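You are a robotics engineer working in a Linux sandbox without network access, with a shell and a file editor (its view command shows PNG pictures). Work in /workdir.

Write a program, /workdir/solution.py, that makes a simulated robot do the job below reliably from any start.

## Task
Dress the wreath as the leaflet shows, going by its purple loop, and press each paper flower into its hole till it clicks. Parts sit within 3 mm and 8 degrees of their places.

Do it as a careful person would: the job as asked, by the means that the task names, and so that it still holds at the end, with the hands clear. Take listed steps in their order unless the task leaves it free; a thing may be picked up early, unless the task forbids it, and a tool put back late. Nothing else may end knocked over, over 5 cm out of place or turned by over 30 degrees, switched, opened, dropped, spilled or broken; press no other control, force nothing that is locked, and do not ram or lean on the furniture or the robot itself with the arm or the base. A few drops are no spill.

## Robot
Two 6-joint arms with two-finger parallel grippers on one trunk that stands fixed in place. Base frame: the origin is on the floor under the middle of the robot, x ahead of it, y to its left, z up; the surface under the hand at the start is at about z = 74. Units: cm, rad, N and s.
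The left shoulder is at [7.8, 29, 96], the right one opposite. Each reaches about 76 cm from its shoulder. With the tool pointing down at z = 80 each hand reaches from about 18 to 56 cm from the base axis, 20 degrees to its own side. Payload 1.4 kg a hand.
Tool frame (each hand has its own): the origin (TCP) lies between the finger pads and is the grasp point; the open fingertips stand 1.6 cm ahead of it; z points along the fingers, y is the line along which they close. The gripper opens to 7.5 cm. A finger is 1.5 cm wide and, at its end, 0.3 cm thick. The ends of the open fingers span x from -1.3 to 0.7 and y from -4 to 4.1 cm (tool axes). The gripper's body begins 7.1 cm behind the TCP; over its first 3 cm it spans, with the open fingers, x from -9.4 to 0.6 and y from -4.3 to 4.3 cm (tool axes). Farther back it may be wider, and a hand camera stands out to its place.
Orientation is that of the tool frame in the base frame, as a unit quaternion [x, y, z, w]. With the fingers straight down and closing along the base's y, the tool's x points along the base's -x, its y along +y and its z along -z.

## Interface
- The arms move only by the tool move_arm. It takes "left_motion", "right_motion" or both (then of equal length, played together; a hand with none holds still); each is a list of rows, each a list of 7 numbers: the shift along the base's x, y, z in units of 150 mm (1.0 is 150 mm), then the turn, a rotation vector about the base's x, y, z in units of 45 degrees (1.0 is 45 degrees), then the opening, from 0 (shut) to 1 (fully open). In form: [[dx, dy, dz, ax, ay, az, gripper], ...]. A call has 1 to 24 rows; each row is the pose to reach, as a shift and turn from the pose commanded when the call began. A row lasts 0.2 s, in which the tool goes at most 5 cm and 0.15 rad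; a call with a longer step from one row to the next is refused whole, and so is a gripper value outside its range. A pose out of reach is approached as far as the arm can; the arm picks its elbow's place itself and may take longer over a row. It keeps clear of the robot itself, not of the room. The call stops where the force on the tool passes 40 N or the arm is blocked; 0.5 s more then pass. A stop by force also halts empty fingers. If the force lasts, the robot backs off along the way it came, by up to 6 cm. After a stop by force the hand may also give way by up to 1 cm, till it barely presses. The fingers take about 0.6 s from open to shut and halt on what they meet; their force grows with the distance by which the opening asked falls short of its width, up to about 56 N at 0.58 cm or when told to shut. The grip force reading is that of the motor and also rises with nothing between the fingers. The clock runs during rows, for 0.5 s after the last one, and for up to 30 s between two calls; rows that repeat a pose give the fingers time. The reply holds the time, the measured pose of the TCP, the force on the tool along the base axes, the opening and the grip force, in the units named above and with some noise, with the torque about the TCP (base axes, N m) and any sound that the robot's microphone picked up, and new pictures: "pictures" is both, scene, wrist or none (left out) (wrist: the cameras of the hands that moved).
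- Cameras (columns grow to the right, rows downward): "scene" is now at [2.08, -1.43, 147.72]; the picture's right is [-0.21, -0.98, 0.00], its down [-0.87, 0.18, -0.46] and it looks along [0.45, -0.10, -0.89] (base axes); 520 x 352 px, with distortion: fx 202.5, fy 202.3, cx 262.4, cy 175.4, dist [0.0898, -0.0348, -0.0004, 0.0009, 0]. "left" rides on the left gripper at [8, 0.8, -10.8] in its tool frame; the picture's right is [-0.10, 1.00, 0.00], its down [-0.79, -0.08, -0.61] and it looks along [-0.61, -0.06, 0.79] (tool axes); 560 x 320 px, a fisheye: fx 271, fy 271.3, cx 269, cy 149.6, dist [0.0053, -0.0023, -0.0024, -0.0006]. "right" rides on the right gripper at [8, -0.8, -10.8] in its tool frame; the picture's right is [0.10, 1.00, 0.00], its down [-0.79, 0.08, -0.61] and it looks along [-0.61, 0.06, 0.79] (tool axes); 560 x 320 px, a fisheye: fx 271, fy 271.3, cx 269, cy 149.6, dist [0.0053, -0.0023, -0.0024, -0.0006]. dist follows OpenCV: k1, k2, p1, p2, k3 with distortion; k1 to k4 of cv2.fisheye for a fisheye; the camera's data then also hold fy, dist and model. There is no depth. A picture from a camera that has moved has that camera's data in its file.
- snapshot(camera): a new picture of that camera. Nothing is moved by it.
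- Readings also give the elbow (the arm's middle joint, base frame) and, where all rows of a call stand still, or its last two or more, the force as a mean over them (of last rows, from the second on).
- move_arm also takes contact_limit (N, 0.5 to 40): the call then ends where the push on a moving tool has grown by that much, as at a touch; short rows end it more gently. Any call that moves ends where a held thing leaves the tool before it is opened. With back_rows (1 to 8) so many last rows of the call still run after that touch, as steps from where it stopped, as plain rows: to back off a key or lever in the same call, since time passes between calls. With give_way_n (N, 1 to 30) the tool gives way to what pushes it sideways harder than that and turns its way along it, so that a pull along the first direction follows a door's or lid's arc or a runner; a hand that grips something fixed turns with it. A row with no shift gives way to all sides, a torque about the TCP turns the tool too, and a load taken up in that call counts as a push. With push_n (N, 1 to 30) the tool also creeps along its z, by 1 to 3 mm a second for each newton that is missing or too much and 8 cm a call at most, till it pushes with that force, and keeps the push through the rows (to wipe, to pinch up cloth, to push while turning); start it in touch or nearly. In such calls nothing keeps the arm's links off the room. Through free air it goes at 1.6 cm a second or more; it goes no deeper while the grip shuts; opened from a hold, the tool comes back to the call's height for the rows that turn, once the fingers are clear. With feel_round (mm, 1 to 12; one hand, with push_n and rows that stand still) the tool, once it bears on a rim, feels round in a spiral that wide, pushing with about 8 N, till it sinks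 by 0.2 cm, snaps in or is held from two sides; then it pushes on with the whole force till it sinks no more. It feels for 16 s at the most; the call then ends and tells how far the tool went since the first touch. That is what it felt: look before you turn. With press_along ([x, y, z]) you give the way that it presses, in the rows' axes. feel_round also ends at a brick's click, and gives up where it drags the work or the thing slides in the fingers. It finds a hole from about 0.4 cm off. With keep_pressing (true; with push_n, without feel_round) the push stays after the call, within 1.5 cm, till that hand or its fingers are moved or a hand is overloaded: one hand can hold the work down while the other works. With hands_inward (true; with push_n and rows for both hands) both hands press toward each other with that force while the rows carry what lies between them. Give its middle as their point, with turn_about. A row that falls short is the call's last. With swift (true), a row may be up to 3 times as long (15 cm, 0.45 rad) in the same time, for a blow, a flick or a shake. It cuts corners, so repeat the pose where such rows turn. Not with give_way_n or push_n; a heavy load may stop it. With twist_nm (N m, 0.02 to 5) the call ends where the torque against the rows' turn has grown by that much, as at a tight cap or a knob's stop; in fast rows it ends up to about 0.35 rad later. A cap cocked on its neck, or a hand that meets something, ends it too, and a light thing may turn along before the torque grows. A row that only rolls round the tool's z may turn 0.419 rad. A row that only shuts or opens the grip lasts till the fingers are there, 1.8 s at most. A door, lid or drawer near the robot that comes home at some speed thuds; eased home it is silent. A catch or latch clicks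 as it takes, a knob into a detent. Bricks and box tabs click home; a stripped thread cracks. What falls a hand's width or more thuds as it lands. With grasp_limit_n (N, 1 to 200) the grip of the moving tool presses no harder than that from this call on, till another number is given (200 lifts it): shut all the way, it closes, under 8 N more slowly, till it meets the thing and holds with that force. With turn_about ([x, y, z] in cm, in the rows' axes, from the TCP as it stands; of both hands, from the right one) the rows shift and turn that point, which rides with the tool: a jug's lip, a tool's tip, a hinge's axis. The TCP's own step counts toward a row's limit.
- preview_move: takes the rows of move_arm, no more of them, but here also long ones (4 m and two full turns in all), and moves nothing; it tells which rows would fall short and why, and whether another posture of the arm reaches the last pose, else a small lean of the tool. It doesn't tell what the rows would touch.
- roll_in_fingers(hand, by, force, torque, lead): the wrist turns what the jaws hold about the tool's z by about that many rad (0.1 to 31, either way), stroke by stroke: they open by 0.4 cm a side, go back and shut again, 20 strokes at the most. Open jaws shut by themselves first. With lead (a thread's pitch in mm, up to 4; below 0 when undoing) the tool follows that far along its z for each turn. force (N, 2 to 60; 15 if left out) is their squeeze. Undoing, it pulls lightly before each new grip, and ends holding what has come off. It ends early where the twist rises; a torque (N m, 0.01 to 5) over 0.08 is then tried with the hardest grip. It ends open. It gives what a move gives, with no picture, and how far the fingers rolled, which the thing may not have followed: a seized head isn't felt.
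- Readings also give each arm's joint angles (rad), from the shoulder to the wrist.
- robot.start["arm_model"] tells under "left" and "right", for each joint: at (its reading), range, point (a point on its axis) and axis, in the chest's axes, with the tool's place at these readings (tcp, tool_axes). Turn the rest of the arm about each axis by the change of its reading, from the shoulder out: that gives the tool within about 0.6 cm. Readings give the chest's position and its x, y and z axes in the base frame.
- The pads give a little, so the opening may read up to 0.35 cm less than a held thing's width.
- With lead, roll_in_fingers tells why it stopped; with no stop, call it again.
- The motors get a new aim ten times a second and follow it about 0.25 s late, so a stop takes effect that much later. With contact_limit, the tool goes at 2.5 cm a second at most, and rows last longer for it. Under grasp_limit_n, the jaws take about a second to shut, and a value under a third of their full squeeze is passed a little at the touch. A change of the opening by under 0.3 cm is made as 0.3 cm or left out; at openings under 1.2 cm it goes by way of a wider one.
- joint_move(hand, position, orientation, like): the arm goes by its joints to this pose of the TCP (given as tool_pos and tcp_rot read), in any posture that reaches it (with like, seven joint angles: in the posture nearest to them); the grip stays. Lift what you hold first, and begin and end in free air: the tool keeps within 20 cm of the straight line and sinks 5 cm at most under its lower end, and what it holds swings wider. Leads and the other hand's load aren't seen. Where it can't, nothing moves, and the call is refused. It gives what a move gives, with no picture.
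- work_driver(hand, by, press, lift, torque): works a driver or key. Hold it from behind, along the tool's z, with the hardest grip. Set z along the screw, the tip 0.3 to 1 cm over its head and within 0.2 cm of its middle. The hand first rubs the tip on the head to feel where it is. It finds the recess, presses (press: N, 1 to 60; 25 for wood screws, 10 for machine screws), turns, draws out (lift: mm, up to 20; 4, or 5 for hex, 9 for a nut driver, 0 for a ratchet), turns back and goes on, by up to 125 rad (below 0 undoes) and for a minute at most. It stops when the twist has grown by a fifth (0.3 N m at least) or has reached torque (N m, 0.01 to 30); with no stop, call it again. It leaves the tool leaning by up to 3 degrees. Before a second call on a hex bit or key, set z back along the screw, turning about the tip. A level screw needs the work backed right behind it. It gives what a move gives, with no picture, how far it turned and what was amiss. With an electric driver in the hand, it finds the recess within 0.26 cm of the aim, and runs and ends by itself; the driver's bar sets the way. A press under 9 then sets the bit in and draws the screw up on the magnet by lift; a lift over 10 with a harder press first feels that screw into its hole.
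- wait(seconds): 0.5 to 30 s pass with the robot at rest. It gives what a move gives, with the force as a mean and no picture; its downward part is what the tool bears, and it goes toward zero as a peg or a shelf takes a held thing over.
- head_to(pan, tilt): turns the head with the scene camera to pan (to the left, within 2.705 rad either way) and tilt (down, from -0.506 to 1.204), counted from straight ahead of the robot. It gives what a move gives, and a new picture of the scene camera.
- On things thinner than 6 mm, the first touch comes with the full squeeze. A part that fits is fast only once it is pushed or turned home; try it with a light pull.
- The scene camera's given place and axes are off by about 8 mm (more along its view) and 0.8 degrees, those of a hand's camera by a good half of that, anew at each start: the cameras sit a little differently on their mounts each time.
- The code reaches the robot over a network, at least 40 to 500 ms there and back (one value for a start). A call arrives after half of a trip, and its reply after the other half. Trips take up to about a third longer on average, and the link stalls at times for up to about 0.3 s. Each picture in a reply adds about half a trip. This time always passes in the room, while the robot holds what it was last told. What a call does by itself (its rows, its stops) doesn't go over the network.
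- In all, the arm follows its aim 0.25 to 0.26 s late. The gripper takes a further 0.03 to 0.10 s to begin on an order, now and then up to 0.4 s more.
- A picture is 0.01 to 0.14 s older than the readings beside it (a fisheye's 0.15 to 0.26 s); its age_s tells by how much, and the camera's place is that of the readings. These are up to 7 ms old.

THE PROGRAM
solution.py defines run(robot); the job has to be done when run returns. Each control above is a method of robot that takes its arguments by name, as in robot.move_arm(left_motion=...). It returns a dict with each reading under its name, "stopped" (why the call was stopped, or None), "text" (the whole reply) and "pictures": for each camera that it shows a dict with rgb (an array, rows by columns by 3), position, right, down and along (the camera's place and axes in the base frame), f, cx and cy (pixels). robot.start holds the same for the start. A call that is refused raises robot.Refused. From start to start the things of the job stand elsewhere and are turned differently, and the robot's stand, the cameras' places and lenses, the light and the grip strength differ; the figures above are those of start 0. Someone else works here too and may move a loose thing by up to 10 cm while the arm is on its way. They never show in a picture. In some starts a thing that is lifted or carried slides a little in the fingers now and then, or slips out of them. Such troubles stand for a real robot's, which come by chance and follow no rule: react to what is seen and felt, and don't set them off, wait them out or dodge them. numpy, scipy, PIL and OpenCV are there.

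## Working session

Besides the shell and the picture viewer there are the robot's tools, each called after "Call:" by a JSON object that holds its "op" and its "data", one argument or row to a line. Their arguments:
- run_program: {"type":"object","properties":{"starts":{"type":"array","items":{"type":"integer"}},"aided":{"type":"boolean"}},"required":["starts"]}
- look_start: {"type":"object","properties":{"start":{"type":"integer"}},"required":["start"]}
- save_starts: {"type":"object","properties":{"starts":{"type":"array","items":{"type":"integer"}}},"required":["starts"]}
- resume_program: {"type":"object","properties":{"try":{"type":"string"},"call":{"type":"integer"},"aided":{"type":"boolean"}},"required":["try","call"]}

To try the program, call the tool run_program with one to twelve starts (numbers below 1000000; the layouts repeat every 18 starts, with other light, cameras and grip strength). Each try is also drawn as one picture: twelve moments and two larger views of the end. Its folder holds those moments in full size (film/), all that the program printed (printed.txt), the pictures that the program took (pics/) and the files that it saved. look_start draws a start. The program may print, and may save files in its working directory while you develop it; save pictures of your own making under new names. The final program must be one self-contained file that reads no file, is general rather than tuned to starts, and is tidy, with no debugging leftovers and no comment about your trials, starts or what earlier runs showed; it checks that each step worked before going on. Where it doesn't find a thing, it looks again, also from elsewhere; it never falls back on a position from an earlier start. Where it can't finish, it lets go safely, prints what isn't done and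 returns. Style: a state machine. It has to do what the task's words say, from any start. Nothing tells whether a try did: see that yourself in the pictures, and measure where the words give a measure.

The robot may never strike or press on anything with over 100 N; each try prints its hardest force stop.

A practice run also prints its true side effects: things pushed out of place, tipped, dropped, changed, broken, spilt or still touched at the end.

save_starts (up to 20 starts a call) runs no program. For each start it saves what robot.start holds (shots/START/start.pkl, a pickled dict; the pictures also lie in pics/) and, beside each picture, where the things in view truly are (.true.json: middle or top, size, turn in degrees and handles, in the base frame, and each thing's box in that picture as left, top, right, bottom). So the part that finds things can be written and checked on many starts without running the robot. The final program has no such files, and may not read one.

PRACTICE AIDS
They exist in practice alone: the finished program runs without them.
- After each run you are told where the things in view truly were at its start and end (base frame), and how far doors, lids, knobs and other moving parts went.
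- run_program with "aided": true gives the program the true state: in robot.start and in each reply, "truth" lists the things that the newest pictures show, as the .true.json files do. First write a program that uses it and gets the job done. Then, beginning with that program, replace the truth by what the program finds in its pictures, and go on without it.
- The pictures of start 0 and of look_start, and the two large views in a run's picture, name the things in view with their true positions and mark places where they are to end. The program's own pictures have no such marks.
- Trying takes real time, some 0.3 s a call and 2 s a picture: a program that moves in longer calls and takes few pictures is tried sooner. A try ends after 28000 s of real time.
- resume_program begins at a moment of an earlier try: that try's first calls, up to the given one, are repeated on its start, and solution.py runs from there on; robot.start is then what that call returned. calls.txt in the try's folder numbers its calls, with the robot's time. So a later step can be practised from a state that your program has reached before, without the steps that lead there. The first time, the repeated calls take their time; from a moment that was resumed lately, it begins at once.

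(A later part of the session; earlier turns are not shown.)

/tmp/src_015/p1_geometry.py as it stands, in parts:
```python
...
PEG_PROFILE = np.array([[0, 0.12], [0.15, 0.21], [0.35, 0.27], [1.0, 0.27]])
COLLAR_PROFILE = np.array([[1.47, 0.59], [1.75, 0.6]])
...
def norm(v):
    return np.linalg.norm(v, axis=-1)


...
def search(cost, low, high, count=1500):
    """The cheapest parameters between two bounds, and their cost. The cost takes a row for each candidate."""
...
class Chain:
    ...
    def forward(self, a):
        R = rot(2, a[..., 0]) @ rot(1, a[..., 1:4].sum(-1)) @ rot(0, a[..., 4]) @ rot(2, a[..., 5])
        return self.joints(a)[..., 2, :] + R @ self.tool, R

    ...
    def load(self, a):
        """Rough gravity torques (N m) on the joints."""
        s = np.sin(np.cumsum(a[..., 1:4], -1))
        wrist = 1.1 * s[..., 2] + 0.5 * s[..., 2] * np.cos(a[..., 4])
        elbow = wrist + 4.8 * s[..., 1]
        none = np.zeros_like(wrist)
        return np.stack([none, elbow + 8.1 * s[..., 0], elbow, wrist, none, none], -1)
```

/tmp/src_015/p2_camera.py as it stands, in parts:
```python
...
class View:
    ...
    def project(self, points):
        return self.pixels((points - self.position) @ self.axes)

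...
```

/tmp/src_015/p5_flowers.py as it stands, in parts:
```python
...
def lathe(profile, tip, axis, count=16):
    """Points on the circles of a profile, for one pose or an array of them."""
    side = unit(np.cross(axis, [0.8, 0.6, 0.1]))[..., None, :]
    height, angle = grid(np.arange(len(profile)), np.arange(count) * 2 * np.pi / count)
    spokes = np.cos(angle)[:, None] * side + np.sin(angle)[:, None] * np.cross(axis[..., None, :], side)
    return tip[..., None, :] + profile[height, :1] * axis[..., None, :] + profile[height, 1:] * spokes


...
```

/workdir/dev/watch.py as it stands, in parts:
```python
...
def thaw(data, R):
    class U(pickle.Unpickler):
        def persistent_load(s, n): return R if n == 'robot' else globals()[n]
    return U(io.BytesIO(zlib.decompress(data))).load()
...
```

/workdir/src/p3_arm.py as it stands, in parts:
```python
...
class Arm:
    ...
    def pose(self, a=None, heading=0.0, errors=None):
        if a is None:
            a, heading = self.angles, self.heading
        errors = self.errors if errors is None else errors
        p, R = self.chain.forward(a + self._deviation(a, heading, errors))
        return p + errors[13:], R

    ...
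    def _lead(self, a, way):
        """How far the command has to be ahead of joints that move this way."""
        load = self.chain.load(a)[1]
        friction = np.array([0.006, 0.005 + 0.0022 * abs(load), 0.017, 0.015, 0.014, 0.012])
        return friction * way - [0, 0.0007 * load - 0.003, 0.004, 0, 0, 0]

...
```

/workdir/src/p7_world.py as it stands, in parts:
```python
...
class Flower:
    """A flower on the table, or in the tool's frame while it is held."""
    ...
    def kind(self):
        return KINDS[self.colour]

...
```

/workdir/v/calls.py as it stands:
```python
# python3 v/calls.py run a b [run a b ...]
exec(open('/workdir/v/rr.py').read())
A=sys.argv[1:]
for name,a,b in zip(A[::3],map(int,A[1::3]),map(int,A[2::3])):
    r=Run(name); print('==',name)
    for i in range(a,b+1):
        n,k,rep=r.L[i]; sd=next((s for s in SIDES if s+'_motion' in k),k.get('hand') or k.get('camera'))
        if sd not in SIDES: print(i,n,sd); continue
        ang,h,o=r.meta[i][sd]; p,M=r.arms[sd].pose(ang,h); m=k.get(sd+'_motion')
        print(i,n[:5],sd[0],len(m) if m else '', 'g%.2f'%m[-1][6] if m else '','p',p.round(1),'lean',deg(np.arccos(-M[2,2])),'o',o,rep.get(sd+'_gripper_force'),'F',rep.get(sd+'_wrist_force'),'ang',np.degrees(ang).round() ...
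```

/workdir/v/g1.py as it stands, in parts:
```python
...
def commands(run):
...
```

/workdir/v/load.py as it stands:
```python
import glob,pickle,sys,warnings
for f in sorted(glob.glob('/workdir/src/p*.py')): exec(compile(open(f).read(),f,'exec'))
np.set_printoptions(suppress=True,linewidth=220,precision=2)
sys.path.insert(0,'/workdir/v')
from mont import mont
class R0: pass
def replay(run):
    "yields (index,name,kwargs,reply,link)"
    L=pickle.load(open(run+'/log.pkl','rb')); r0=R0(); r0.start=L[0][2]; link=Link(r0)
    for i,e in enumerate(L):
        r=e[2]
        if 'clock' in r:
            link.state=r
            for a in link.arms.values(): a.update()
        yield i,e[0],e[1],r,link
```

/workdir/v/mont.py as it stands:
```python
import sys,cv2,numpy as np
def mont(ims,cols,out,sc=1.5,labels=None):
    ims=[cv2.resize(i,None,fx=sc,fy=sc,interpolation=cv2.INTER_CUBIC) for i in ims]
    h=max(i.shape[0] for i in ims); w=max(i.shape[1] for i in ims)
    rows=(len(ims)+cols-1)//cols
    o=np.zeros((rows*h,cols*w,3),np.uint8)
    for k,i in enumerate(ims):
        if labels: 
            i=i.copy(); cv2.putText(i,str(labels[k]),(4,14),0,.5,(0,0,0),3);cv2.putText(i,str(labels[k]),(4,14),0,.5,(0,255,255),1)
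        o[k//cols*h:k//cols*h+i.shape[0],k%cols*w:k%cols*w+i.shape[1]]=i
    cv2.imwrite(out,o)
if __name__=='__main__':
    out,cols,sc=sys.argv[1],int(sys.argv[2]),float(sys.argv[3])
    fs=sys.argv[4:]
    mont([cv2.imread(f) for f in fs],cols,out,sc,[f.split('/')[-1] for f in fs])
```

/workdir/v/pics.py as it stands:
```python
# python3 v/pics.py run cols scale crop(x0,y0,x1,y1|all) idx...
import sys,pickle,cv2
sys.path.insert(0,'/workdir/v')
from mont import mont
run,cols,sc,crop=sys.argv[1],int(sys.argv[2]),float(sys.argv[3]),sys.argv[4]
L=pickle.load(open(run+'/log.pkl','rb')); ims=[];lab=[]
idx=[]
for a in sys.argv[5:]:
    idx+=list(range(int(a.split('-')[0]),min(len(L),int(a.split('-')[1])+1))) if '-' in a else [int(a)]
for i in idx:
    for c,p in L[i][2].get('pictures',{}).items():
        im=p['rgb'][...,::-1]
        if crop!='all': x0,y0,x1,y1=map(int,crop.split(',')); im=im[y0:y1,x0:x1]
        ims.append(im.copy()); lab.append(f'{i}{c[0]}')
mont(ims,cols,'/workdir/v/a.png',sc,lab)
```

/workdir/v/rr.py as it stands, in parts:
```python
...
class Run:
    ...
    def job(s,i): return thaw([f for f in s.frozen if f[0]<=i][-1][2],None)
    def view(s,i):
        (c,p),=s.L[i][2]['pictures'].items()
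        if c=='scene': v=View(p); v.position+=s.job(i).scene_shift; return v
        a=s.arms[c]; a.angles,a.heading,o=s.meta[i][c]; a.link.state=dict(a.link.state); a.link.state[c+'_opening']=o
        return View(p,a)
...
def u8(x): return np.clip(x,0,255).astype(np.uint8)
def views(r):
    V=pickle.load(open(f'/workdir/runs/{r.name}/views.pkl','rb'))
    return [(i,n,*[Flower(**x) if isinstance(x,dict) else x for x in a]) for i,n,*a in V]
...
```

```bash
cd /workdir && cat > v/show.py <<'E'
# python3 v/show.py cols size run:idx[:x,y,z] ...   crops round a base-frame point (default: the job's flower), with the believed flower drawn
exec(open('/workdir/v/rr.py').read())
cols,size=int(sys.argv[1]),int(sys.argv[2]); ims=[];lab=[];RS={}
for a in sys.argv[3:]:
    name,idx,*pt=a.split(':'); r=RS.setdefault(name,None) or Run(name); RS[name]=r
    for i in map(int,idx.split(',')):
        while not r.L[i][2].get('pictures'): i+=1
        v=r.view(i); j=thaw(([f for f in r.frozen if f[0]>=i] or r.frozen[-1:])[0][2],None); f=j.flower
        hold=r.job(i).hold
        if hold and v.arm:
            V=[x for x in views(r) if x[0]==i]; h=(V[-1][3] or V[-1][2] if V[-1][1]=='peg' else V[-1][2]) if V else j.hold or hold
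            p,M=v.arm.pose(); f=Flower(h.colour,p+M@h.waist,M@h.axis); c=f.tip+f.axis*(1 if size<100 else 2)
        else: c=f.waist
        if pt: c=np.array(eval(pt[0]),float)
        x,y=v.project(c).round().astype(int)-size//2; z=1500//cols/size
        im=cv2.warpAffine(u8(v.rgb[...,::-1]*1.15),np.array([[z,0,-x*z+(z-1)/2],[0,z,-y*z+(z-1)/2]]),(int(size*z),)*2,flags=cv2.INTER_CUBIC)
        if f.axis is not None and not pt:
            for prof in (f.kind.bloom,PEG_PROFILE,COLLAR_PROFILE):
                q=((v.project(lathe(prof,f.tip,f.axis))-[x,y])*z+(z-1)/2).astype(np.int32); cv2.polylines(im,[cv2.convexHull(q)],True,(255,255,0),1)
        ims.append(im); lab.append(f'{name[9:]}/{i}')
mont(ims,cols,'/workdir/v/a.png',1,lab)
E
python3 v/show.py 6 150 016_start17:241,243,245 016_start12:79,81,83 016_start10:285,287,289,301,303,305 016_start15:252,254,257 016_start16:192,194,196; python3 v/calls.py 016_start17 244 250 016_start12 81 88 016_start10 289 295 016_start15 257 262
```

```text
== 016_start17
244 move_ r 21 g0.98 p [26.5 10.9 83.8] lean 34 o 7.49 0.1 F [-6.3, -6.9, -0.4] ang [  57   50   52   84  -35 -109] 
245 snaps r   p [26.5 10.9 83.8] lean 34 o 7.49 None F None ang [  57   50   52   84  -35 -109] 
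246 move_ r 2 g0.99 p [26.2 10.7 83.5] lean 34 o 7.49 0.0 F [5.8, 5.6, -1.5] ang [  58   50   53   83  -35 -109] 
247 move_ r 10 g0.99 p [24.5 11.4 77.8] lean 34 o 7.49 0.0 F [0.9, -0.7, 2.8] ang [  60   53   61   70  -35 -107] 
248 move_ r 4 g0.99 p [24.3 11.3 77.9] lean 35 o 7.49 0.1 F [0.2, 0.3, -0.3] ang [  60   53   61   71  -36 -107] 
249 move_ r 7 g0.00 p [24.1 11.1 77.9] lean 35 o 0.0 40.3 F [-0.9, -1.9, 0.0] ang [  60   53   61   71  -36 -107] 
250 move_ r 3 g0.15 p [24.2 11.1 77.9] lean 35 o 1.12 0.0 F [-0.7, -0.8, -1.2] ang [  60   53   61   71  -36 -107] 
== 016_start12
81 snaps r   p [ 47.5 -14.1  83.8] lean 57 o 7.46 None F None ang [40 52 66 55 58 -8] 
82 move_ r 18 g0.99 p [ 48.3 -20.   83.2] lean 31 o 7.46 0.1 F [-2.1, 1.4, 2.0] ang [  7  40  70  66 -30 -76] 
83 snaps r   p [ 48.3 -20.   83.2] lean 31 o 7.46 None F None ang [  7  40  70  66 -30 -76] 
84 move_ r 3 g0.99 p [ 50.  -19.9  83.1] lean 35 o 7.46 0.1 F [-8.6, 0.7, -0.1] ang [  6  42  69  62 -33 -74] 
85 move_ r 10 g0.99 p [ 49.8 -18.   76.9] lean 36 o 7.46 0.1 F [-2.4, -0.8, 2.8] ang [  8  48  73  51 -33 -71] 
86 move_ r 4 g0.99 p [ 50.3 -17.9  77. ] lean 36 o 7.46 0.1 F [0.7, -0.2, -0.2] ang [  8  48  73  50 -33 -71] 
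87 move_ r 7 g0.00 p [ 50.4 -17.8  77. ] lean 36 o 0.0 0.0 F [-0.4, -0.2, 0.1] ang [  8  48  73  50 -33 -71] 
88 move_ r 3 g0.15 p [ 50.4 -17.8  77. ] lean 36 o 1.09 0.1 F [-1.0, -0.2, -1.0] ang [  8  48  73  50 -33 -71] 
== 016_start10
289 snaps l   p [63.8 17.8 82.3] lean 37 o 5.1 None F None ang [-25  70  30  64 -35  98] 
290 move_ l 2 g0.69 p [63.4 17.8 81.1] lean 37 o 5.1 0.1 F [4.3, -2.3, 2.0] ang [-25  70  32  63 -36  98] 
291 move_ l 9 g0.69 p [65.7 18.6 76.7] lean 38 o 5.1 0.2 F [-0.4, -0.9, 2.2] ang [-23  78  26  56 -36 101] 
292 move_ l 4 g0.69 p [65.2 19.  76. ] lean 38 o 5.1 0.1 F [13.5, -7.2, -4.0] ang [-23  78  28  55 -36 101] 
293 move_ l 4 g0.69 p [65.7 18.7 76.8] lean 39 o 5.1 0.1 F [-4.6, 2.7, -0.1] ang [-23  78  27  55 -36 101] 
294 move_ l 7 g0.00 p [65.7 18.9 77.4] lean 39 o 0.0 0.0 F [-4.9, 2.1, 1.1] ang [-23  78  26  56 -37 101] 
295 move_ l 3 g0.15 p [65.8 18.8 77.4] lean 39 o 1.1 0.1 F [-2.2, 2.0, 1.3] ang [-23  78  26  56 -37 101] 
== 016_start15
257 snaps l   p [66.3 11.6 83.6] lean 38 o 6.59 None F None ang [  -6   65   38   46   28 -109] 
258 move_ l 3 g0.79 p [66.8 11.5 82.7] lean 38 o 5.91 0.0 F [-15.5, 2.3, 0.2] ang [  -6   67   36   46   28 -109] 
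259 move_ l 10 g0.79 p [67.9 10.1 76.5] lean 37 o 5.91 0.0 F [-14.5, 2.1, 2.8] ang [  -8   79   26   44   27 -111] 
260 move_ l 4 g0.79 p [68.1 10.1 76.8] lean 38 o 5.91 0.1 F [-0.4, 0.1, -0.2] ang [  -7   79   25   44   28 -111] 
261 move_ l 7 g0.00 p [68.1  9.8 77.1] lean 39 o 0.17 23.5 F [0.7, 0.7, -0.2] ang [  -8   79   25   44   29 -111] 
262 move_ l 3 g0.17 p [68.1  9.8 77.1] lean 39 o 1.27 0.1 F [-0.1, -0.2, -0.6] ang [  -8   79   25   44   29 -111] 
```

View /workdir/v/a.png

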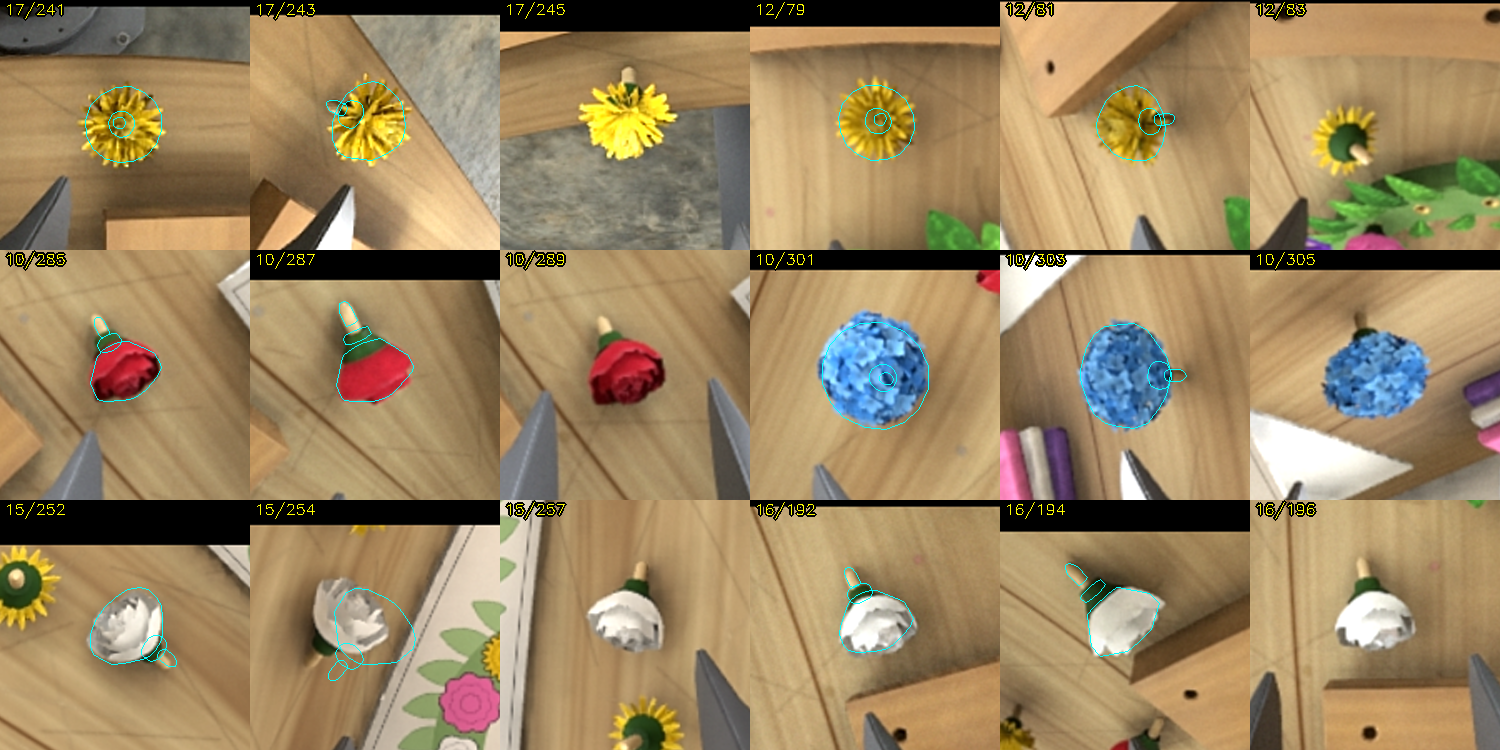

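```bash
cd /workdir && cat > v/lag.py <<'E'
exec(open('/workdir/v/g1.py').read().split("def plot")[0])
A=sys.argv[1:]
for name,a0,b0 in zip(A[::3],map(int,A[1::3]),map(int,A[2::3])):
    print('==',name); last=None
    for i,s,a,b,e,rows,r in commands(name):
        m=lambda x:(x*1000).round().astype(int)
        if a0<=i<=b0: print(i,len(rows),'moved',m(e-b),'cmd moved',m(rows[-1]-last),'lag',m(rows[-1]-e),'load',a.chain.load(e)[1:4].round(1),'t',r['clock'])
        last=rows[-1]
        if i>b0: break
E
python3 v/lag.py 016_start10 288 295 016_start10 306 312 016_start15 257 262 016_start17 246 250 016_start16 197 203
```

```text
== 016_start10
288 16 moved [ -394   316  -362   238 -1186   -82] cmd moved [ -401   322  -402   266 -1227   -84] lag [ -7  25  -9   3 -20  13] load [12.7  5.1  0.4] t 539.8
290 2 moved [ -4  10  27 -20  -4  -2] cmd moved [ -4   5  30 -36  -4 -12] lag [ -7  20  -7 -13 -20   3] load [12.7  5.1  0.4] t 541.6
291 9 moved [  35  140  -91 -127    2   44] cmd moved [  49  139  -73 -126   36   56] lag [  7  20  11 -13  14  15] load [13.1  5.1  0.5] t 544.0
292 4 moved [ 2 -5 35 -9 -2  7] cmd moved [  1 -75  56 -14 -14   1] lag [  5 -51  32 -17   2   9] load [13.   5.1  0.5] t 545.4
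293 4 moved [ -2  -5 -18   0  -3  -2] cmd moved [ -5  45 -36  18 -28  -9] lag [  2  -1  14   1 -23   2] load [13.1  5.1  0.5] t 546.7
294 7 moved [  0  -2 -15  20 -11   0] cmd moved [0 0 0 0 0 0] lag [  2   1  29 -19 -12   2] load [13.1  5.1  0.5] t 551.5
295 3 moved [ 0  2 -2  0  0  0] cmd moved [0 0 0 0 0 0] lag [  2  -1  31 -19 -12   2] load [13.1  5.1  0.5] t 552.9
== 016_start10
306 2 moved [-2 -4  2 -5  2 -4] cmd moved [ -2  -1 -31 -33   9 -41] lag [ -5  40 -26 -15  -3 -21] load [12.9  5.8  1.1] t 582.2
307 10 moved [  -9  211 -173  -65  -13  -14] cmd moved [ -12  207 -168  -40  -21  -10] lag [ -8  35 -21  10 -11 -16] load [13.6  5.9  1.1] t 584.8
308 5 moved [ -1 -17  28  12   4  -1] cmd moved [ -1 -78  57  15  27  -1] lag [ -8 -26   8  13  12 -16] load [13.5  5.8  1.1] t 586.3
309 4 moved [ -2  30 -38   0  -5   0] cmd moved [ -1  86 -58   7 -29  -1] lag [ -7  30 -12  20 -12 -17] load [13.6  5.8  1.1] t 587.7
310 4 moved [  2   5  -5 -14   3   0] cmd moved [  7 -37   8  12  33  17] lag [ -2 -11   1  46  19   0] load [13.6  5.9  1.1] t 589.0
311 7 moved [ 0 -2 12 23  7  3] cmd moved [0 0 0 0 0 0] lag [ -2  -9 -11  23  12  -3] load [13.6  5.8  1.1] t 594.6
312 3 moved [0 0 0 0 0 0] cmd moved [0 0 0 0 0 0] lag [ -2  -9 -11  23  12  -3] load [13.6  5.8  1.1] t 595.9
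== 016_start15
258 3 moved [ -5  40 -46   9  -7 -16] cmd moved [-16  44 -77  17 -35 -22] lag [ -6  30 -23  19 -12 -18] load [12.9  5.5  0.8] t 512.1
259 10 moved [ -23  208 -172  -37  -12  -25] cmd moved [ -24  213 -187  -65  -12  -23] lag [ -8  36 -39  -9 -12 -16] load [13.4  5.4  0.8] t 514.7
260 4 moved [ 2  0 -4 -7  9  0] cmd moved [  8 -42  35 -14  37  16] lag [ -2  -6   0 -15  16   0] load [13.4  5.5  0.8] t 516.0
261 7 moved [-2  0 -2 -3 17  0] cmd moved [0 0 0 0 0 0] lag [  0  -6   2 -12  -1   0] load [13.4  5.5  0.8] t 521.6
262 3 moved [0 0 0 0 0 0] cmd moved [0 0 0 0 0 0] lag [  0  -6   2 -12  -1   0] load [13.4  5.5  0.8] t 522.8
== 016_start17
246 2 moved [ 2 -4 21 -9 -7  3] cmd moved [  2 -62  38 -27 -41  26] lag [  8 -36  10 -10 -17  11] load [10.7  4.5 -0.2] t 427.9
247 10 moved [  41   55  138 -225   -2   45] cmd moved [  40  117  140 -226   -6   48] lag [  7  26  12 -11 -21  14] load [10.7  4.3 -0.1] t 430.6
248 4 moved [ -3  -2   1   7 -12  -1] cmd moved [ -7 -30 -16  31  -8 -14] lag [  3  -3  -5  13 -17   1] load [10.7  4.3 -0.1] t 432.1
249 7 moved [ 3  0 -1 11  0  1] cmd moved [0 0 0 0 0 0] lag [  0  -3  -4   2 -17   0] load [10.7  4.3 -0.1] t 438.8
250 3 moved [-1  0  0  0  0 -1] cmd moved [0 0 0 0 0 0] lag [  1  -3  -4   2 -17   1] load [10.7  4.3 -0.1] t 440.3
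== 016_start16
197 3 moved [ -7  26 -51  53  -2 -56] cmd moved [-17  27 -52  53 -36 -66] lag [ -4  28 -19  13 -15 -23] load [11.9  4.9  0.2] t 418.8
198 10 moved [ -21   92   51 -159   -3  -35] cmd moved [ -24  105   83 -193   -2  -26] lag [ -7  41  13 -21 -14 -14] load [12.1  4.7  0.2] t 421.5
199 4 moved [ -2   0   2  -7   0 -11] cmd moved [-1  1  4 -5 14 -1] lag [ -6  42  15 -20   0  -3] load [12.1  4.7  0.2] t 423.1
200 5 moved [ 2  0  1 -4  0  2] cmd moved [  6  -1  17 -16   0  24] lag [ -2  42  32 -32   0  18] load [12.1  4.7  0.2] t 424.9
201 4 moved [  0  -5   0   9 -21   0] cmd moved [  2 -47 -36  68 -33 -18] lag [  0   0  -4  27 -13   0] load [12.   4.8  0.2] t 426.5
202 7 moved [  3  -8 -15 -10   4  12] cmd moved [0 0 0 0 0 0] lag [ -3   8  11  37 -17 -12] load [12.1  4.8  0.3] t 431.6
```

```bash
cd /workdir && ls runs/016_start10/film runs/016_start10/pics | head -30; python3 v/calls.py 016_start10 305 312; python3 v/pics.py runs/016_start10 2 1.35 all 281 289 305 315
```

```text
runs/016_start10/film:
00_0s.png
01_25s.png
02_66s.png
03_89s.png
04_135s.png
05_181s.png
06_223s.png
07_307s.png
08_410s.png
09_505s.png
10_561s.png
11_603s.png

runs/016_start10/pics:
000_left.json
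000_left.png
000_right.json
000_right.png
000_scene.json
000_scene.png
006_scene.json
006_scene.png
007_scene.json
007_scene.png
008_scene.json
008_scene.png
012_left.json
012_left.png
014_left.json
== 016_start10
305 snaps l   p [69.  30.5 84.2] lean 39 o 6.48 None F None ang [ 2 60 36 41 12 29] 
306 move_ l 2 g0.83 p [69.1 30.3 84.4] lean 39 o 6.17 0.1 F [-15.5, 0.5, -0.4] ang [ 2 60 36 41 12 29] 
307 move_ l 10 g0.83 p [71.8 30.  78.7] lean 41 o 6.17 0.1 F [-15.6, -0.1, 0.8] ang [ 1 72 27 37 11 28] 
308 move_ l 5 g0.83 p [71.1 29.9 78.5] lean 39 o 6.17 0.0 F [11.5, 1.5, -1.4] ang [ 1 71 28 38 12 28] 
309 move_ l 4 g0.83 p [71.6 29.8 78.1] lean 40 o 6.17 0.1 F [-15.7, -0.3, 0.7] ang [ 1 73 26 38 11 28] 
310 move_ l 4 g0.83 p [71.9 29.8 78.1] lean 41 o 6.17 0.4 F [16.5, 0.6, -0.7] ang [ 1 73 26 37 11 28] 
311 move_ l 7 g0.00 p [71.1 29.7 77.5] lean 39 o 0.0 14.8 F [5.8, -0.6, -2.0] ang [ 1 73 26 38 12 28] 
312 move_ l 3 g0.15 p [71.1 29.7 77.5] lean 39 o 1.1 0.0 F [5.2, 0.1, -0.8] ang [ 1 73 26 38 12 28] 
```

View /workdir/v/a.png

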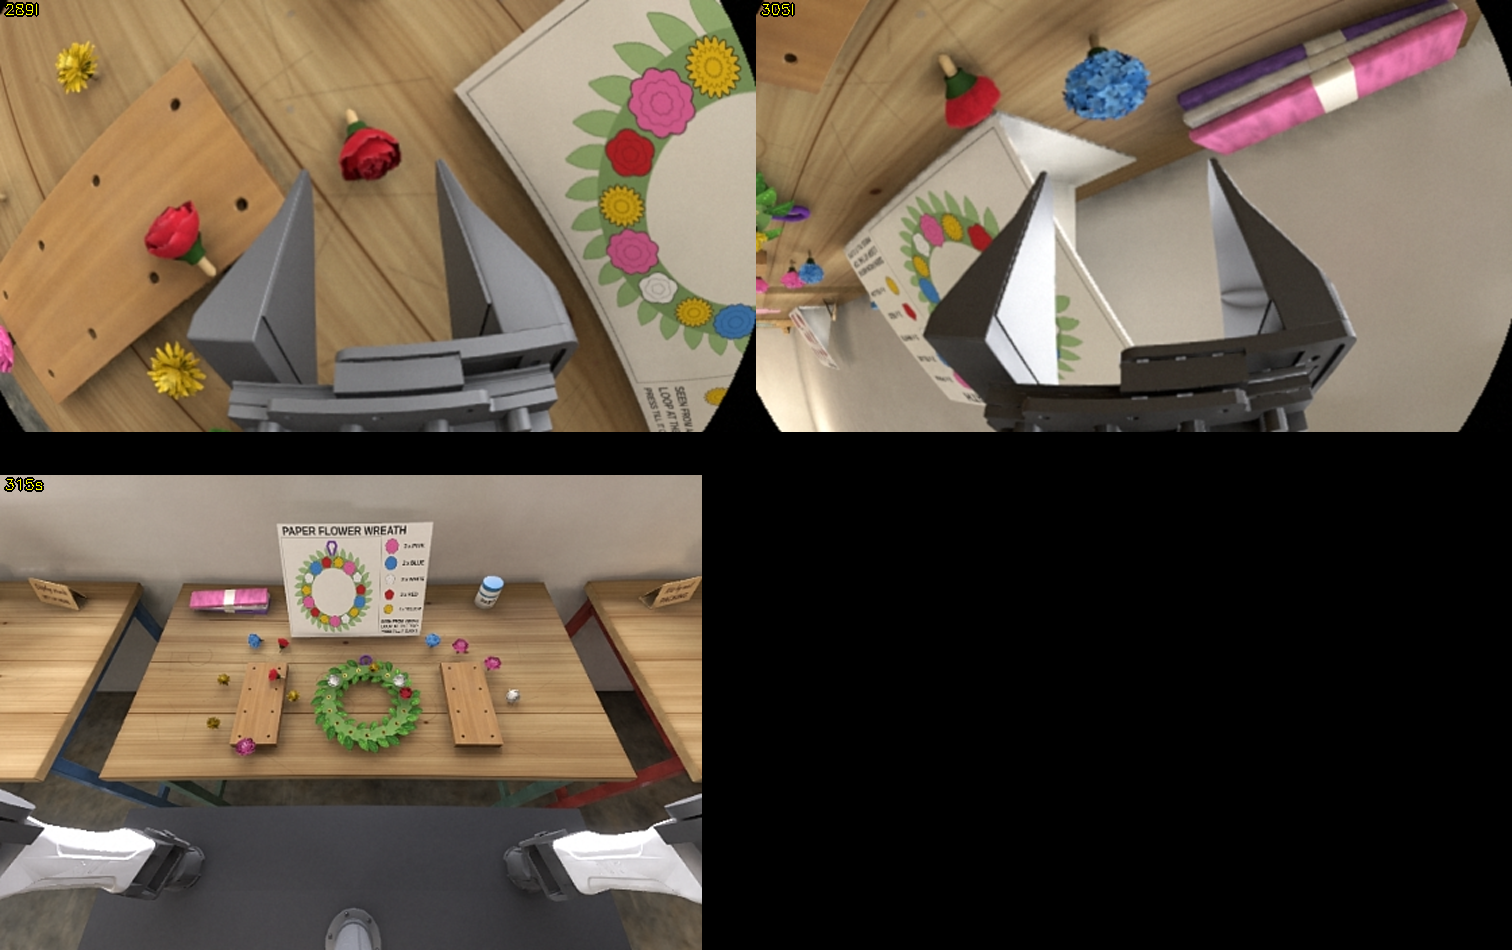

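```bash
cd /workdir && cat > v/g3.py <<'E'
exec(open('/workdir/v/rr.py').read()); exec(open('/workdir/v/g1.py').read().split("\n",1)[1].split("def plot")[0])
r=Run('016_start10'); C={i:(a,b.copy(),e.copy(),rows) for i,s,a,b,e,rows,rep in commands('016_start10')}
arm=r.arms['left']; print(np.degrees(arm.errors[:6]),arm.errors[12:])
for i in (291,307):
    _,b,e,rows=C[i]; print(i); print(((rows-e)*1000).round().astype(int)); print(((b-e)*1000).round())
    P=arm.pose(rows)[0]; print(P[-1],arm.pose(e)[0])
E
python3 v/g3.py
```

```text
[-0.    0.29 -0.71  4.48 -0.21  1.43] [-0.    1.29 -0.58 -0.44]
291
[[ -29 -113   70  112   -2  -32]
 [ -23  -94   67   88   -2  -24]
 [ -17  -74   61   65   -2  -16]
 [ -11  -53   53   43   -1   -8]
 [  -5  -30   42   23   13    0]
 [   1   -6   28    4   13    7]
 [   7   20   11  -13   14   15]
 [   7   20   11  -13   14   15]
 [   7   20   11  -13   14   15]]
[ -35. -140.   91.  127.   -2.  -44.]
[65.46 19.1  75.2 ] [65.75 18.73 76.72]
307
[[   3 -184  152   50   -1    2]
 [   1 -157  138   39   -2   -1]
 [   0 -129  120   29   -4   -3]
 [  -2 -100  100   21   -5   -6]
 [  -3  -69   76   15   -7   -9]
 [  -5  -36   48   11   -8  -11]
 [  -6   -2   16    9  -10  -14]
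 [  -8   35  -21   10  -11  -16]
 [  -8   35  -21   10  -11  -16]
 [  -8   35  -21   10  -11  -16]]
[   9. -211.  173.   65.   13.   14.]
[71.46 29.5  77.12] [71.78 29.89 78.65]
```

```bash
cd /workdir && cat > solution.py <<'E'
import numpy as np
def run(robot):
    s = robot.start
    side = 'left' if s['left_tool_pos'][2] < s['right_tool_pos'][2] else 'right'
    r = robot.snapshot(camera=side); p = np.array(s[side + '_tool_pos'])
    T = sorted([t for t in r['truth'] if 'head' in t['name']], key=lambda t: np.linalg.norm(t['centre'] - p))
    print(side, p, T[0]['name'], T[0]['centre'], T[0]['tilt'])
E
```

```text
(no output)
```

Call:
{"op": "resume_program", "data": {
  "try": "016_start10",
  "call": 307,
  "aided": true
}}

```text
start 10: the program ran to its end; ended at 585 s after 1 calls; force stops 0; side effects: none; picture: runs/017_start10/film.png
truly, at the start (base frame, cm): leafy wreath ring middle [48.1, -3.6, 75.2], turned -90.0 degrees; peony head middle [32.4, 27.1, 76.5], turned -59.0 degrees; rose head middle [49.5, -44.4, 75.2], turned -5.0 degrees; chrysanthemum head middle [41.2, -25.0, 76.2], turned 0.0 degrees; hydrangea head middle [72.0, 29.6, 76.6], turned 166.0 degrees; rose head middle [39.7, -44.6, 75.2], turned -47.0 degrees; rose head middle [46.1, 37.5, 75.2], turned 137.0 degrees; peony head middle [58.7, -40.2, 76.5], turned -88.0 degrees; chrysanthemum head middle [48.0, 16.9, 76.2], turned -142.0 degrees; rose head middle [65.7, 21.2, 75.2], turned 75.0 degrees; hydrangea head middle [67.7, -24.2, 76.6], turned -13.0 degrees; rose head middle [31.1, -24.7, 75.2], turned -97.0 degrees; chrysanthemum head middle [53.6, 37.3, 76.2], turned -11.0 degrees; peony head middle [65.4, -32.3, 76.5], turned 134.0 degrees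; rose head middle [31.4, 43.1, 75.2], turned 62.0 degrees; chrysanthemum head middle [39.4, 36.9, 76.2], turned 130.0 degrees
truly, at the end (base frame, cm): leafy wreath ring middle [48.0, -3.5, 75.2], turned -90.0 degrees; peony head middle [32.4, 27.1, 76.5], turned -59.0 degrees; rose head middle [49.5, -44.4, 75.2], turned -5.0 degrees; chrysanthemum head middle [57.6, -5.9, 76.7], turned -68.0 degrees; hydrangea head middle [72.2, 29.8, 76.6], turned 166.0 degrees; rose head middle [48.1, -14.3, 76.8], turned -147.0 degrees; rose head middle [52.5, 5.8, 76.8], turned 178.0 degrees; peony head middle [58.7, -40.2, 76.5], turned -88.0 degrees; chrysanthemum head middle [48.0, 16.9, 76.2], turned -142.0 degrees; rose head middle [67.8, 22.9, 75.2], turned 43.0 degrees; hydrangea head middle [67.7, -24.2, 76.6], turned -13.0 degrees; rose head middle [52.4, -12.9, 76.8], turned -127.0 degrees; chrysanthemum head middle [53.6, 37.3, 76.2], turned -11.0 degrees; peony head middle [65.4, -32.3, 76.5], turned 134.0 degrees; rose head middle [54.5, 22.3, 77.4], turned -61.0 degrees; chrysanthemum head middle [39.4, 36.9, 76.2], turned 130.0 degrees
left [72.03 30.43 80.27] hydrangea head [72.1, 29.7, 76.6] 3
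```

Call:
{"op": "resume_program", "data": {
  "try": "016_start17",
  "call": 248,
  "aided": true
}}

```text
start 17: the program ran to its end; ended at 432 s after 1 calls; force stops 0; side effects: none; picture: runs/018_start17/film.png
truly, at the start (base frame, cm): leafy wreath ring middle [43.5, -12.9, 75.2], turned -90.0 degrees; peony head middle [39.0, 32.5, 76.5], turned -31.0 degrees; rose head middle [51.9, -32.0, 75.2], turned 180.0 degrees; chrysanthemum head middle [48.3, -52.9, 76.2], turned -165.0 degrees; hydrangea head middle [47.0, 25.2, 75.6], turned 42.0 degrees; rose head middle [25.7, -31.8, 75.2], turned 93.0 degrees; rose head middle [54.6, 6.2, 75.2], turned -164.0 degrees; peony head middle [35.6, -33.7, 76.5], turned -21.0 degrees; chrysanthemum head middle [24.4, 10.8, 76.2], turned 37.0 degrees; rose head middle [62.8, 5.7, 75.2], turned -62.0 degrees; hydrangea head middle [24.8, -42.4, 76.6], turned 17.0 degrees; rose head middle [66.3, -46.9, 75.2], turned -68.0 degrees; chrysanthemum head middle [48.9, 8.8, 76.2], turned 132.0 degrees; peony head middle [36.2, -55.7, 76.5], turned -27.0 degrees; rose head middle [30.7, 30.9, 75.2], turned 178.0 degrees; chrysanthemum head middle [33.8, 6.4, 76.2], turned -83.0 degrees
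truly, at the end (base frame, cm): leafy wreath ring middle [43.7, -12.9, 75.2], turned -89.0 degrees; peony head middle [39.0, 32.5, 76.5], turned -31.0 degrees; rose head middle [51.9, -32.0, 75.2], turned 180.0 degrees; chrysanthemum head middle [48.3, -52.9, 76.2], turned -165.0 degrees; hydrangea head middle [47.0, 25.2, 75.6], turned 42.0 degrees; rose head middle [43.9, -23.7, 76.8], turned 176.0 degrees; rose head middle [54.6, 6.2, 75.2], turned -164.0 degrees; peony head middle [35.6, -33.7, 76.5], turned -21.0 degrees; chrysanthemum head middle [24.4, 10.8, 76.2], turned 37.0 degrees; rose head middle [62.8, 5.7, 75.2], turned -62.0 degrees; rose head middle [66.3, -46.9, 75.2], turned -68.0 degrees; chrysanthemum head middle [48.9, 8.8, 76.2], turned 132.0 degrees; peony head middle [36.2, -55.7, 76.5], turned -27.0 degrees; rose head middle [30.7, 30.9, 75.2], turned 178.0 degrees; chrysanthemum head middle [33.8, 6.4, 76.2], turned -83.0 degrees; flower block middle [42.0, 16.0, 75.1], turned -90.0 degrees
right [23.42 12.54 78.44] chrysanthemum head [24.4, 10.8, 76.2] 0
```

```bash
cd /workdir; ls runs | tail -3; ls runs/017*/pics | tail -3;  ls runs/018*/pics | tail -3; grep -E "^ *(30[5-9]|29[0-3]) " runs/016_start10/calls.txt | cut -c1-120
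```

```text
016_start9
017_start10
018_start17
352_left.json
352_left.png
288_right.json
288_right.png
290 541.6 s move_arm
291 544.0 s move_arm
292 545.4 s move_arm
293 546.7 s move_arm
305 580.1 s snapshot
306 582.2 s move_arm
307 584.8 s move_arm
308 586.3 s move_arm
309 587.7 s move_arm
```

```bash
cd /workdir && python3 -c "
import cv2,numpy as np
a=[cv2.resize(cv2.imread(f)[:230,130:430],None,fx=2.5,fy=2.5,interpolation=cv2.INTER_CUBIC) for f in ('runs/017_start10/pics/352_left.png','runs/018_start17/pics/288_right.png')]
cv2.imwrite('v/a.png',np.hstack(a))"
```

```text
(no output)
```

View /workdir/v/a.png

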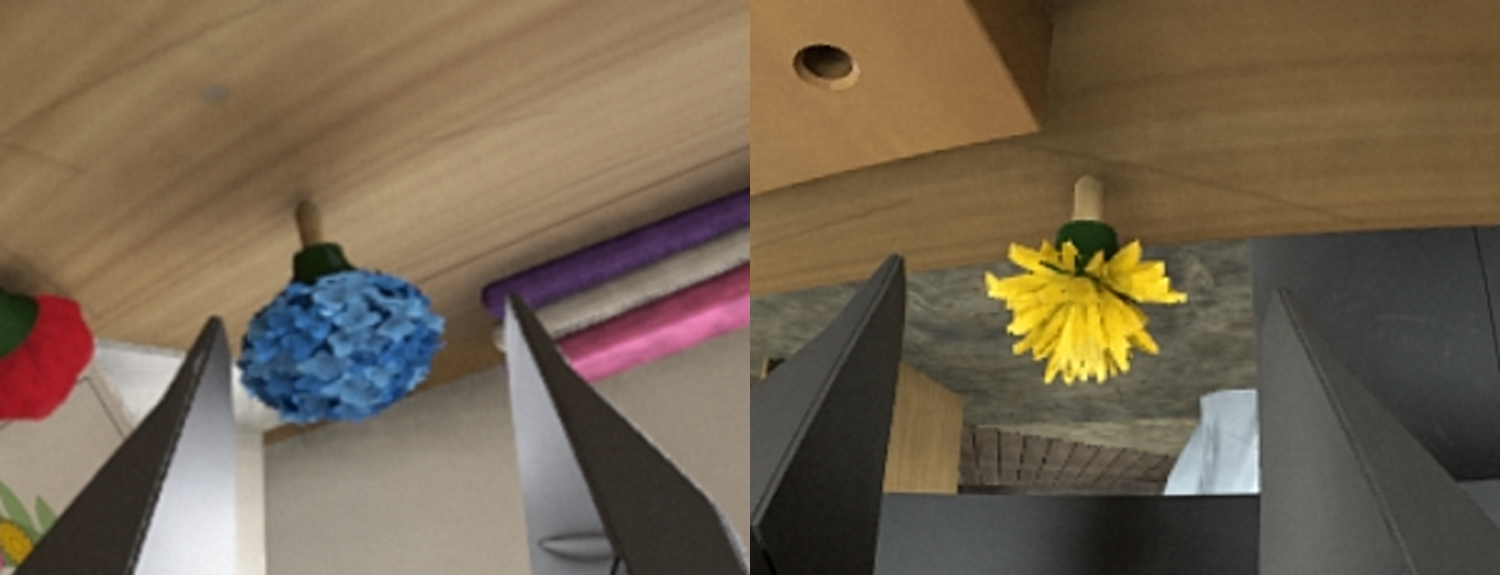

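```bash
cd /workdir && cat > v/g4.py <<'E'
import re,glob,sys,numpy as np
np.set_printoptions(suppress=True,precision=2,linewidth=200)
F=[];L=[]
for f in sorted(glob.glob(f'/workdir/runs/{sys.argv[1]}_*/notes.txt')):
    for l in open(f):
        if ' reach ' in l and '!!' not in l:
            v=[np.array(x.split(),float) for x in re.findall(r'\[([^]]*)\]',l)]
            if not v: continue
            F.append(v[0]);L.append(v[-1])
            if len(v)>1 and (np.abs(v[-1]).max()>.25 or len(v)>2): print(f.split('/')[-2][9:],l.split(':')[0],' '.join(','.join('%.2f'%a for a in x) for x in v),end=' | ')
print(); print(len(F),np.mean(F,0),np.std(F,0),np.mean(L,0),np.std(L,0))
E
python3 v/g4.py 016
```

```text
0 106 0.08,-0.26,0.44 0.08,-0.15,0.44 0.05,-0.20,0.39 0.04,-0.14,0.46 | 0 130 -0.30,0.03,0.20 -0.27,-0.23,-0.13 | 0 177 -0.36,-0.19,-0.09 -0.21,-0.20,0.04 0.01,-0.16,0.00 | 0 229 -0.08,-0.29,0.12 -0.06,-0.28,0.23 | 10 124 0.28,0.07,0.09 0.02,0.07,0.27 | 10 293 -0.23,-0.75,0.39 0.16,-0.06,-0.15 -0.38,-0.65,0.41 | 10 310 0.69,-0.69,0.24 0.19,-0.24,0.49 0.28,-0.32,-0.12 0.50,-0.51,-0.28 | 11 131 -0.13,0.17,0.26 -0.03,-0.02,0.29 | 11 244 0.29,0.14,0.14 0.32,-0.02,0.08 | 12 100 0.14,-0.18,0.27 0.15,0.01,0.36 | 12 147 -0.06,-0.09,0.28 -0.01,0.06,0.36 | 12 185 0.26,0.38,-0.43 0.26,-0.49,0.41 0.06,0.38,-0.37 0.04,0.09,-0.41 | 14 69 -0.55,0.41,0.41 -0.18,0.20,0.55 -0.59,0.59,0.35 -1.28,0.89,0.31 | 14 89 -0.04,0.21,0.37 -0.04,0.24,0.37 0.46,0.10,0.34 0.00,0.09,0.51 | 14 214 -0.37,-0.35,-0.12 -0.26,-0.36,-0.03 -0.20,-0.30,-0.05 -0.22,-0.25,-0.10 | 16 201 -0.21,0.18,0.76 -0.31,0.26,0.68 -0.29,0.33,0.68 -0.00,0.31,0.77 | 16 277 -0.44,-0.03,-0.50 -0.17,0.18,-0.02 -0.22,0.21,-0.11 | 9 239 -0.17,-0.24,0.08 0.29,-0.22,0.07 | 
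91 [-0.05 -0.04  0.12] [0.25 0.2  0.63] [-0.02 -0.02  0.14] [0.25 0.18 0.63]
```

```bash
cd /workdir && cat > v/g5.py <<'E'
import re,glob,sys,numpy as np
np.set_printoptions(suppress=True,precision=2,linewidth=200)
K={'red':(3.6,4.7),'white':(3.6,4.7),'pink':(3.5,5),'blue':(3.6,5.2),'yellow':(3.15,4.4)}
R=[]
for f in sorted(glob.glob(f'/workdir/runs/{sys.argv[1]}_*/notes.txt')):
    for l in open(f):
        if 'TAKE' in l: side=l.split()[4]
        if ' fit t' in l: raw=np.array(re.search(r'\[([^]]*)\]',l)[1].split(),float); t=int(l.split()[3])
        if 'locate True 3' in l:
            c=l.split()[4]; m=re.search(r'truth \w+ \[(.*)\] t(\d+)',l); T=np.array(eval(m[1])); tt=int(m[2])
            z=T[2]+(K[c][0]-K[c][1]/2)*np.cos(np.radians(tt)); reach=np.hypot(raw[0]-6,raw[1]-(30 if side=='left' else -30))
            if abs(t-tt)<25: R.append((reach,raw[2]-z,f.split('/')[-2][9:]+side[0],l.split(':')[0],c[0],tt))
R.sort()
print(' | '.join(f'{a:.0f} {b:+.1f} {s}/{i} {c}{tt}' for a,b,s,i,c,tt in R))
E
python3 v/g5.py 016
```

```text
Traceback (most recent call last):
  File "/workdir/v/g5.py", line 10, in <module>
    c=l.split()[4]; m=re.search(r'truth \w+ \[(.*)\] t(\d+)',l); T=np.array(eval(m[1])); tt=int(m[2])
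                                                                                 ~^^^
TypeError: 'NoneType' object is not subscriptable
```

```bash
cd /workdir && sed -i "s/if 'locate True 3' in l:/if 'locate True 3' in l and 'none' not in l:/" v/g5.py && python3 v/g5.py 016
```

```text
Traceback (most recent call last):
  File "/workdir/v/g5.py", line 10, in <module>
    c=l.split()[4]; m=re.search(r'truth \w+ \[(.*)\] t(\d+)',l); T=np.array(eval(m[1])); tt=int(m[2])
                                                                                 ~^^^
TypeError: 'NoneType' object is not subscriptable
```

```bash
cd /workdir && sed -i "s/truth \\\\w+ \\\\\[/truth .{5} \\\\[/" v/g5.py && grep -n "truth" v/g5.py && python3 v/g5.py 016
```

```text
10:            c=l.split()[4]; m=re.search(r'truth .{5} \[(.*)\] t(\d+)',l); T=np.array(eval(m[1])); tt=int(m[2])
15 +0.6 14r/64 r180 | 15 +0.7 14r/50 r180 | 17 -0.4 0l/208 r102 | 17 -0.5 0l/256 r103 | 18 +0.5 0r/50 w63 | 20 -0.1 17r/50 r63 | 21 -0.3 5r/50 r101 | 22 -0.3 13l/55 y114 | 22 -0.2 13l/103 r63 | 22 -0.3 11l/49 r63 | 23 +0.1 12r/49 p0 | 23 +0.1 12r/308 b0 | 23 -0.4 13l/73 y52 | 24 +0.0 17r/92 b33 | 24 +0.0 15l/227 p0 | 24 +0.6 8r/237 w63 | 25 +0.1 15r/120 p0 | 26 +0.2 0r/68 w64 | 26 +0.5 10r/156 w63 | 26 +0.0 5r/187 p0 | 27 -0.0 9r/51 r63 | 27 -0.0 10l/187 r63 | 28 +0.0 14r/244 p56 | 28 -0.4 0l/274 r64 | 28 +0.3 9r/82 w63 | 29 -0.3 5r/69 r64 | 29 -0.1 13r/324 w64 | 30 -0.0 13r/306 w100 | 30 -0.3 8l/50 y0 | 30 +0.1 8r/82 p0 | 30 +0.1 0r/101 r63 | 32 -0.5 13l/134 y0 | 32 -0.2 11l/66 r64 | 32 -0.3 15l/50 r63 | 33 -0.2 15l/197 y0 | 33 -0.1 16r/68 r64 | 33 -0.4 16l/235 r63 | 33 -0.3 11l/207 b56 | 34 +0.1 17r/182 b0 | 35 +0.1 16r/104 y0 | 35 +0.1 11l/97 p0 | 35 -0.1 16r/50 r101 | 36 -0.1 10r/89 y0 | 36 -0.2 10r/51 r63 | 37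 -0.1 12l/97 r180 | 37 -0.3 12l/115 r64 | 38 -0.3 8l/113 r101 | 38 -0.3 8l/131 r64 | 38 -0.0 9r/296 p0 | 40 -0.5 12l/214 y0 | 40 +0.1 0r/226 r64 | 40 -0.2 15r/89 y0 | 41 +0.4 11r/241 w63 | 41 +0.1 10l/121 w63 | 41 +0.3 9r/162 w57 | 41 -0.4 13l/169 p0 | 41 -0.4 5r/119 y180 | 41 +0.4 0r/127 y0 | 42 +0.1 9r/144 w64 | 42 -0.5 5r/137 y113 | 44 -0.2 14l/209 b0 | 44 -0.5 5r/156 y52 | 45 -0.1 5l/252 b56 | 45 +0.1 17r/245 y0 | 45 -0.0 16r/273 p0 | 46 -0.7 12r/180 y52 | 47 -0.2 9r/236 y0 | 47 -0.6 12r/162 y113 | 49 +0.1 0r/173 b0 | 50 +0.0 9r/195 b0 | 52 -0.7 8l/160 y0 | 53 -0.3 11l/128 y0 | 55 +0.1 16l/196 w63 | 55 -0.7 12r/144 y180 | 56 -0.1 13r/239 p0 | 60 -0.3 10l/289 r63 | 61 -0.3 15l/292 b0 | 61 -0.2 15r/164 b0 | 62 -0.8 11l/273 y0 | 62 -0.1 16r/166 b0 | 66 -0.4 10l/305 b0 | 66 -0.1 15l/257 w63 | 67 -0.2 16r/220 w64 | 68 +0.0 15l/273 w64
```

```bash
cd /workdir && cat > v/g6.py <<'E'
exec(open('/workdir/v/g1.py').read().split("if __name__")[0])
import os
D=[]
for run in sorted(x for x in os.listdir('/workdir/runs') if x.startswith('016')):
    C=[(i,s,a,b.copy(),e.copy(),rows,r) for i,s,a,b,e,rows,r in commands(run)]
    for n,(i,s,a,b,e,rows,r) in enumerate(C):
        if r['stopped'] or len(rows)<4 or np.abs(rows[-1]-rows[-3]).max()>1e-6: continue
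        p=a.chain.forward(e)[0]; q=a.chain.forward(b)[0]
        kind='free' if p[2]>83 and len(rows)>9 else 'down' if 4<q[2]-p[2]<7 and p[2]<80.5 and r[s+'_opening']>4.8 else None
        if not kind: continue
        for j in range(6):
            d=np.diff(np.r_[b[j],rows[:,j]]); d=d[np.abs(d)>2e-4]
            if len(d)<3 or abs(e[j]-b[j])<.03 or len(set(np.sign(d[-3:])))>1 or np.sign(d[-1])!=np.sign(e[j]-b[j]): continue
            w=np.sign(d[-1]); D.append((kind,j,w,1000*w*(rows[-1,j]-e[j]-a._lead(e,w*np.eye(6)[j])[j]),norm((p-a.chain.base)[:2]),run[9:]+s[0],i,e[2]))
pickle.dump(D,open('/workdir/v/lag.pkl','wb'))
for kind in ('free','down'):
    for j in range(6):
        for w in (1,-1):
            x=np.array([d[3] for d in D if d[:3]==(kind,j,w)])
            if len(x)>3: print(kind,j,w,len(x),np.percentile(x,[2,10,50,90,98]).round())
print([(d[1],int(d[2]),round(d[3]),round(d[4]),d[5],d[6]) for d in D if d[0]=='down' and abs(d[3])>11])
E
python3 v/g6.py
```

```text
free 0 1 246 [-9. -7. -1.  4.  8.]
free 0 -1 206 [-9. -7. -1.  3.  6.]
free 1 1 259 [-28.  -8.  -1.   5.   8.]
free 1 -1 126 [-4. -2.  2.  7.  9.]
free 2 1 242 [-30.  -7.  -1.   6.  11.]
free 2 -1 214 [-29. -14.  -2.   9.  26.]
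free 3 1 134 [-15.  -8.  -1.   6.  19.]
free 3 -1 323 [-31.  -7.   0.  10.  17.]
free 4 1 218 [-11.  -3.   3.   8.  12.]
free 4 -1 259 [-10.  -4.   2.   9.  12.]
free 5 1 301 [-6. -3.  2.  6.  9.]
free 5 -1 172 [-6. -2.  2.  8. 17.]
down 0 1 20 [-4. -1.  1.  3.  4.]
down 0 -1 27 [-5. -2.  2.  5.  6.]
down 1 1 83 [-9. -4.  1.  6. 15.]
down 2 1 64 [-12. -10.  -3.   1.   6.]
down 2 -1 10 [-29. -17.  -2.  21.  47.]
down 3 -1 79 [-34.  -7.  -1.   8.  12.]
down 5 1 20 [-12.  -4.   2.   6.  11.]
down 5 -1 28 [-5. -4.  1.  6. 10.]
[(1, 1, 16, 30, '0r', 103), (3, -1, 30, 30, '0r', 103), (3, -1, 12, 17, '0l', 258), (2, 1, -12, 26, '10r', 158), (2, -1, -32, 61, '10l', 291), (1, 1, -11, 46, '12r', 182), (1, 1, -364, 24, '14r', 86), (2, 1, 51, 24, '14r', 86), (3, -1, -300, 24, '14r', 86), (3, -1, -22, 44, '14l', 211), (5, -1, 14, 44, '14l', 211), (2, -1, 18, 65, '15l', 259), (2, 1, -12, 32, '16r', 70), (2, -1, -15, 63, '16r', 168), (3, -1, 13, 63, '16r', 168), (1, 1, 15, 55, '16l', 198), (1, 1, 18, 66, '16r', 222), (2, -1, 53, 66, '16r', 222), (2, 1, -31, 46, '16r', 275), (3, -1, -48, 46, '16r', 275), (5, 1, -16, 46, '16r', 275), (2, 1, -11, 38, '8l', 133)]
```

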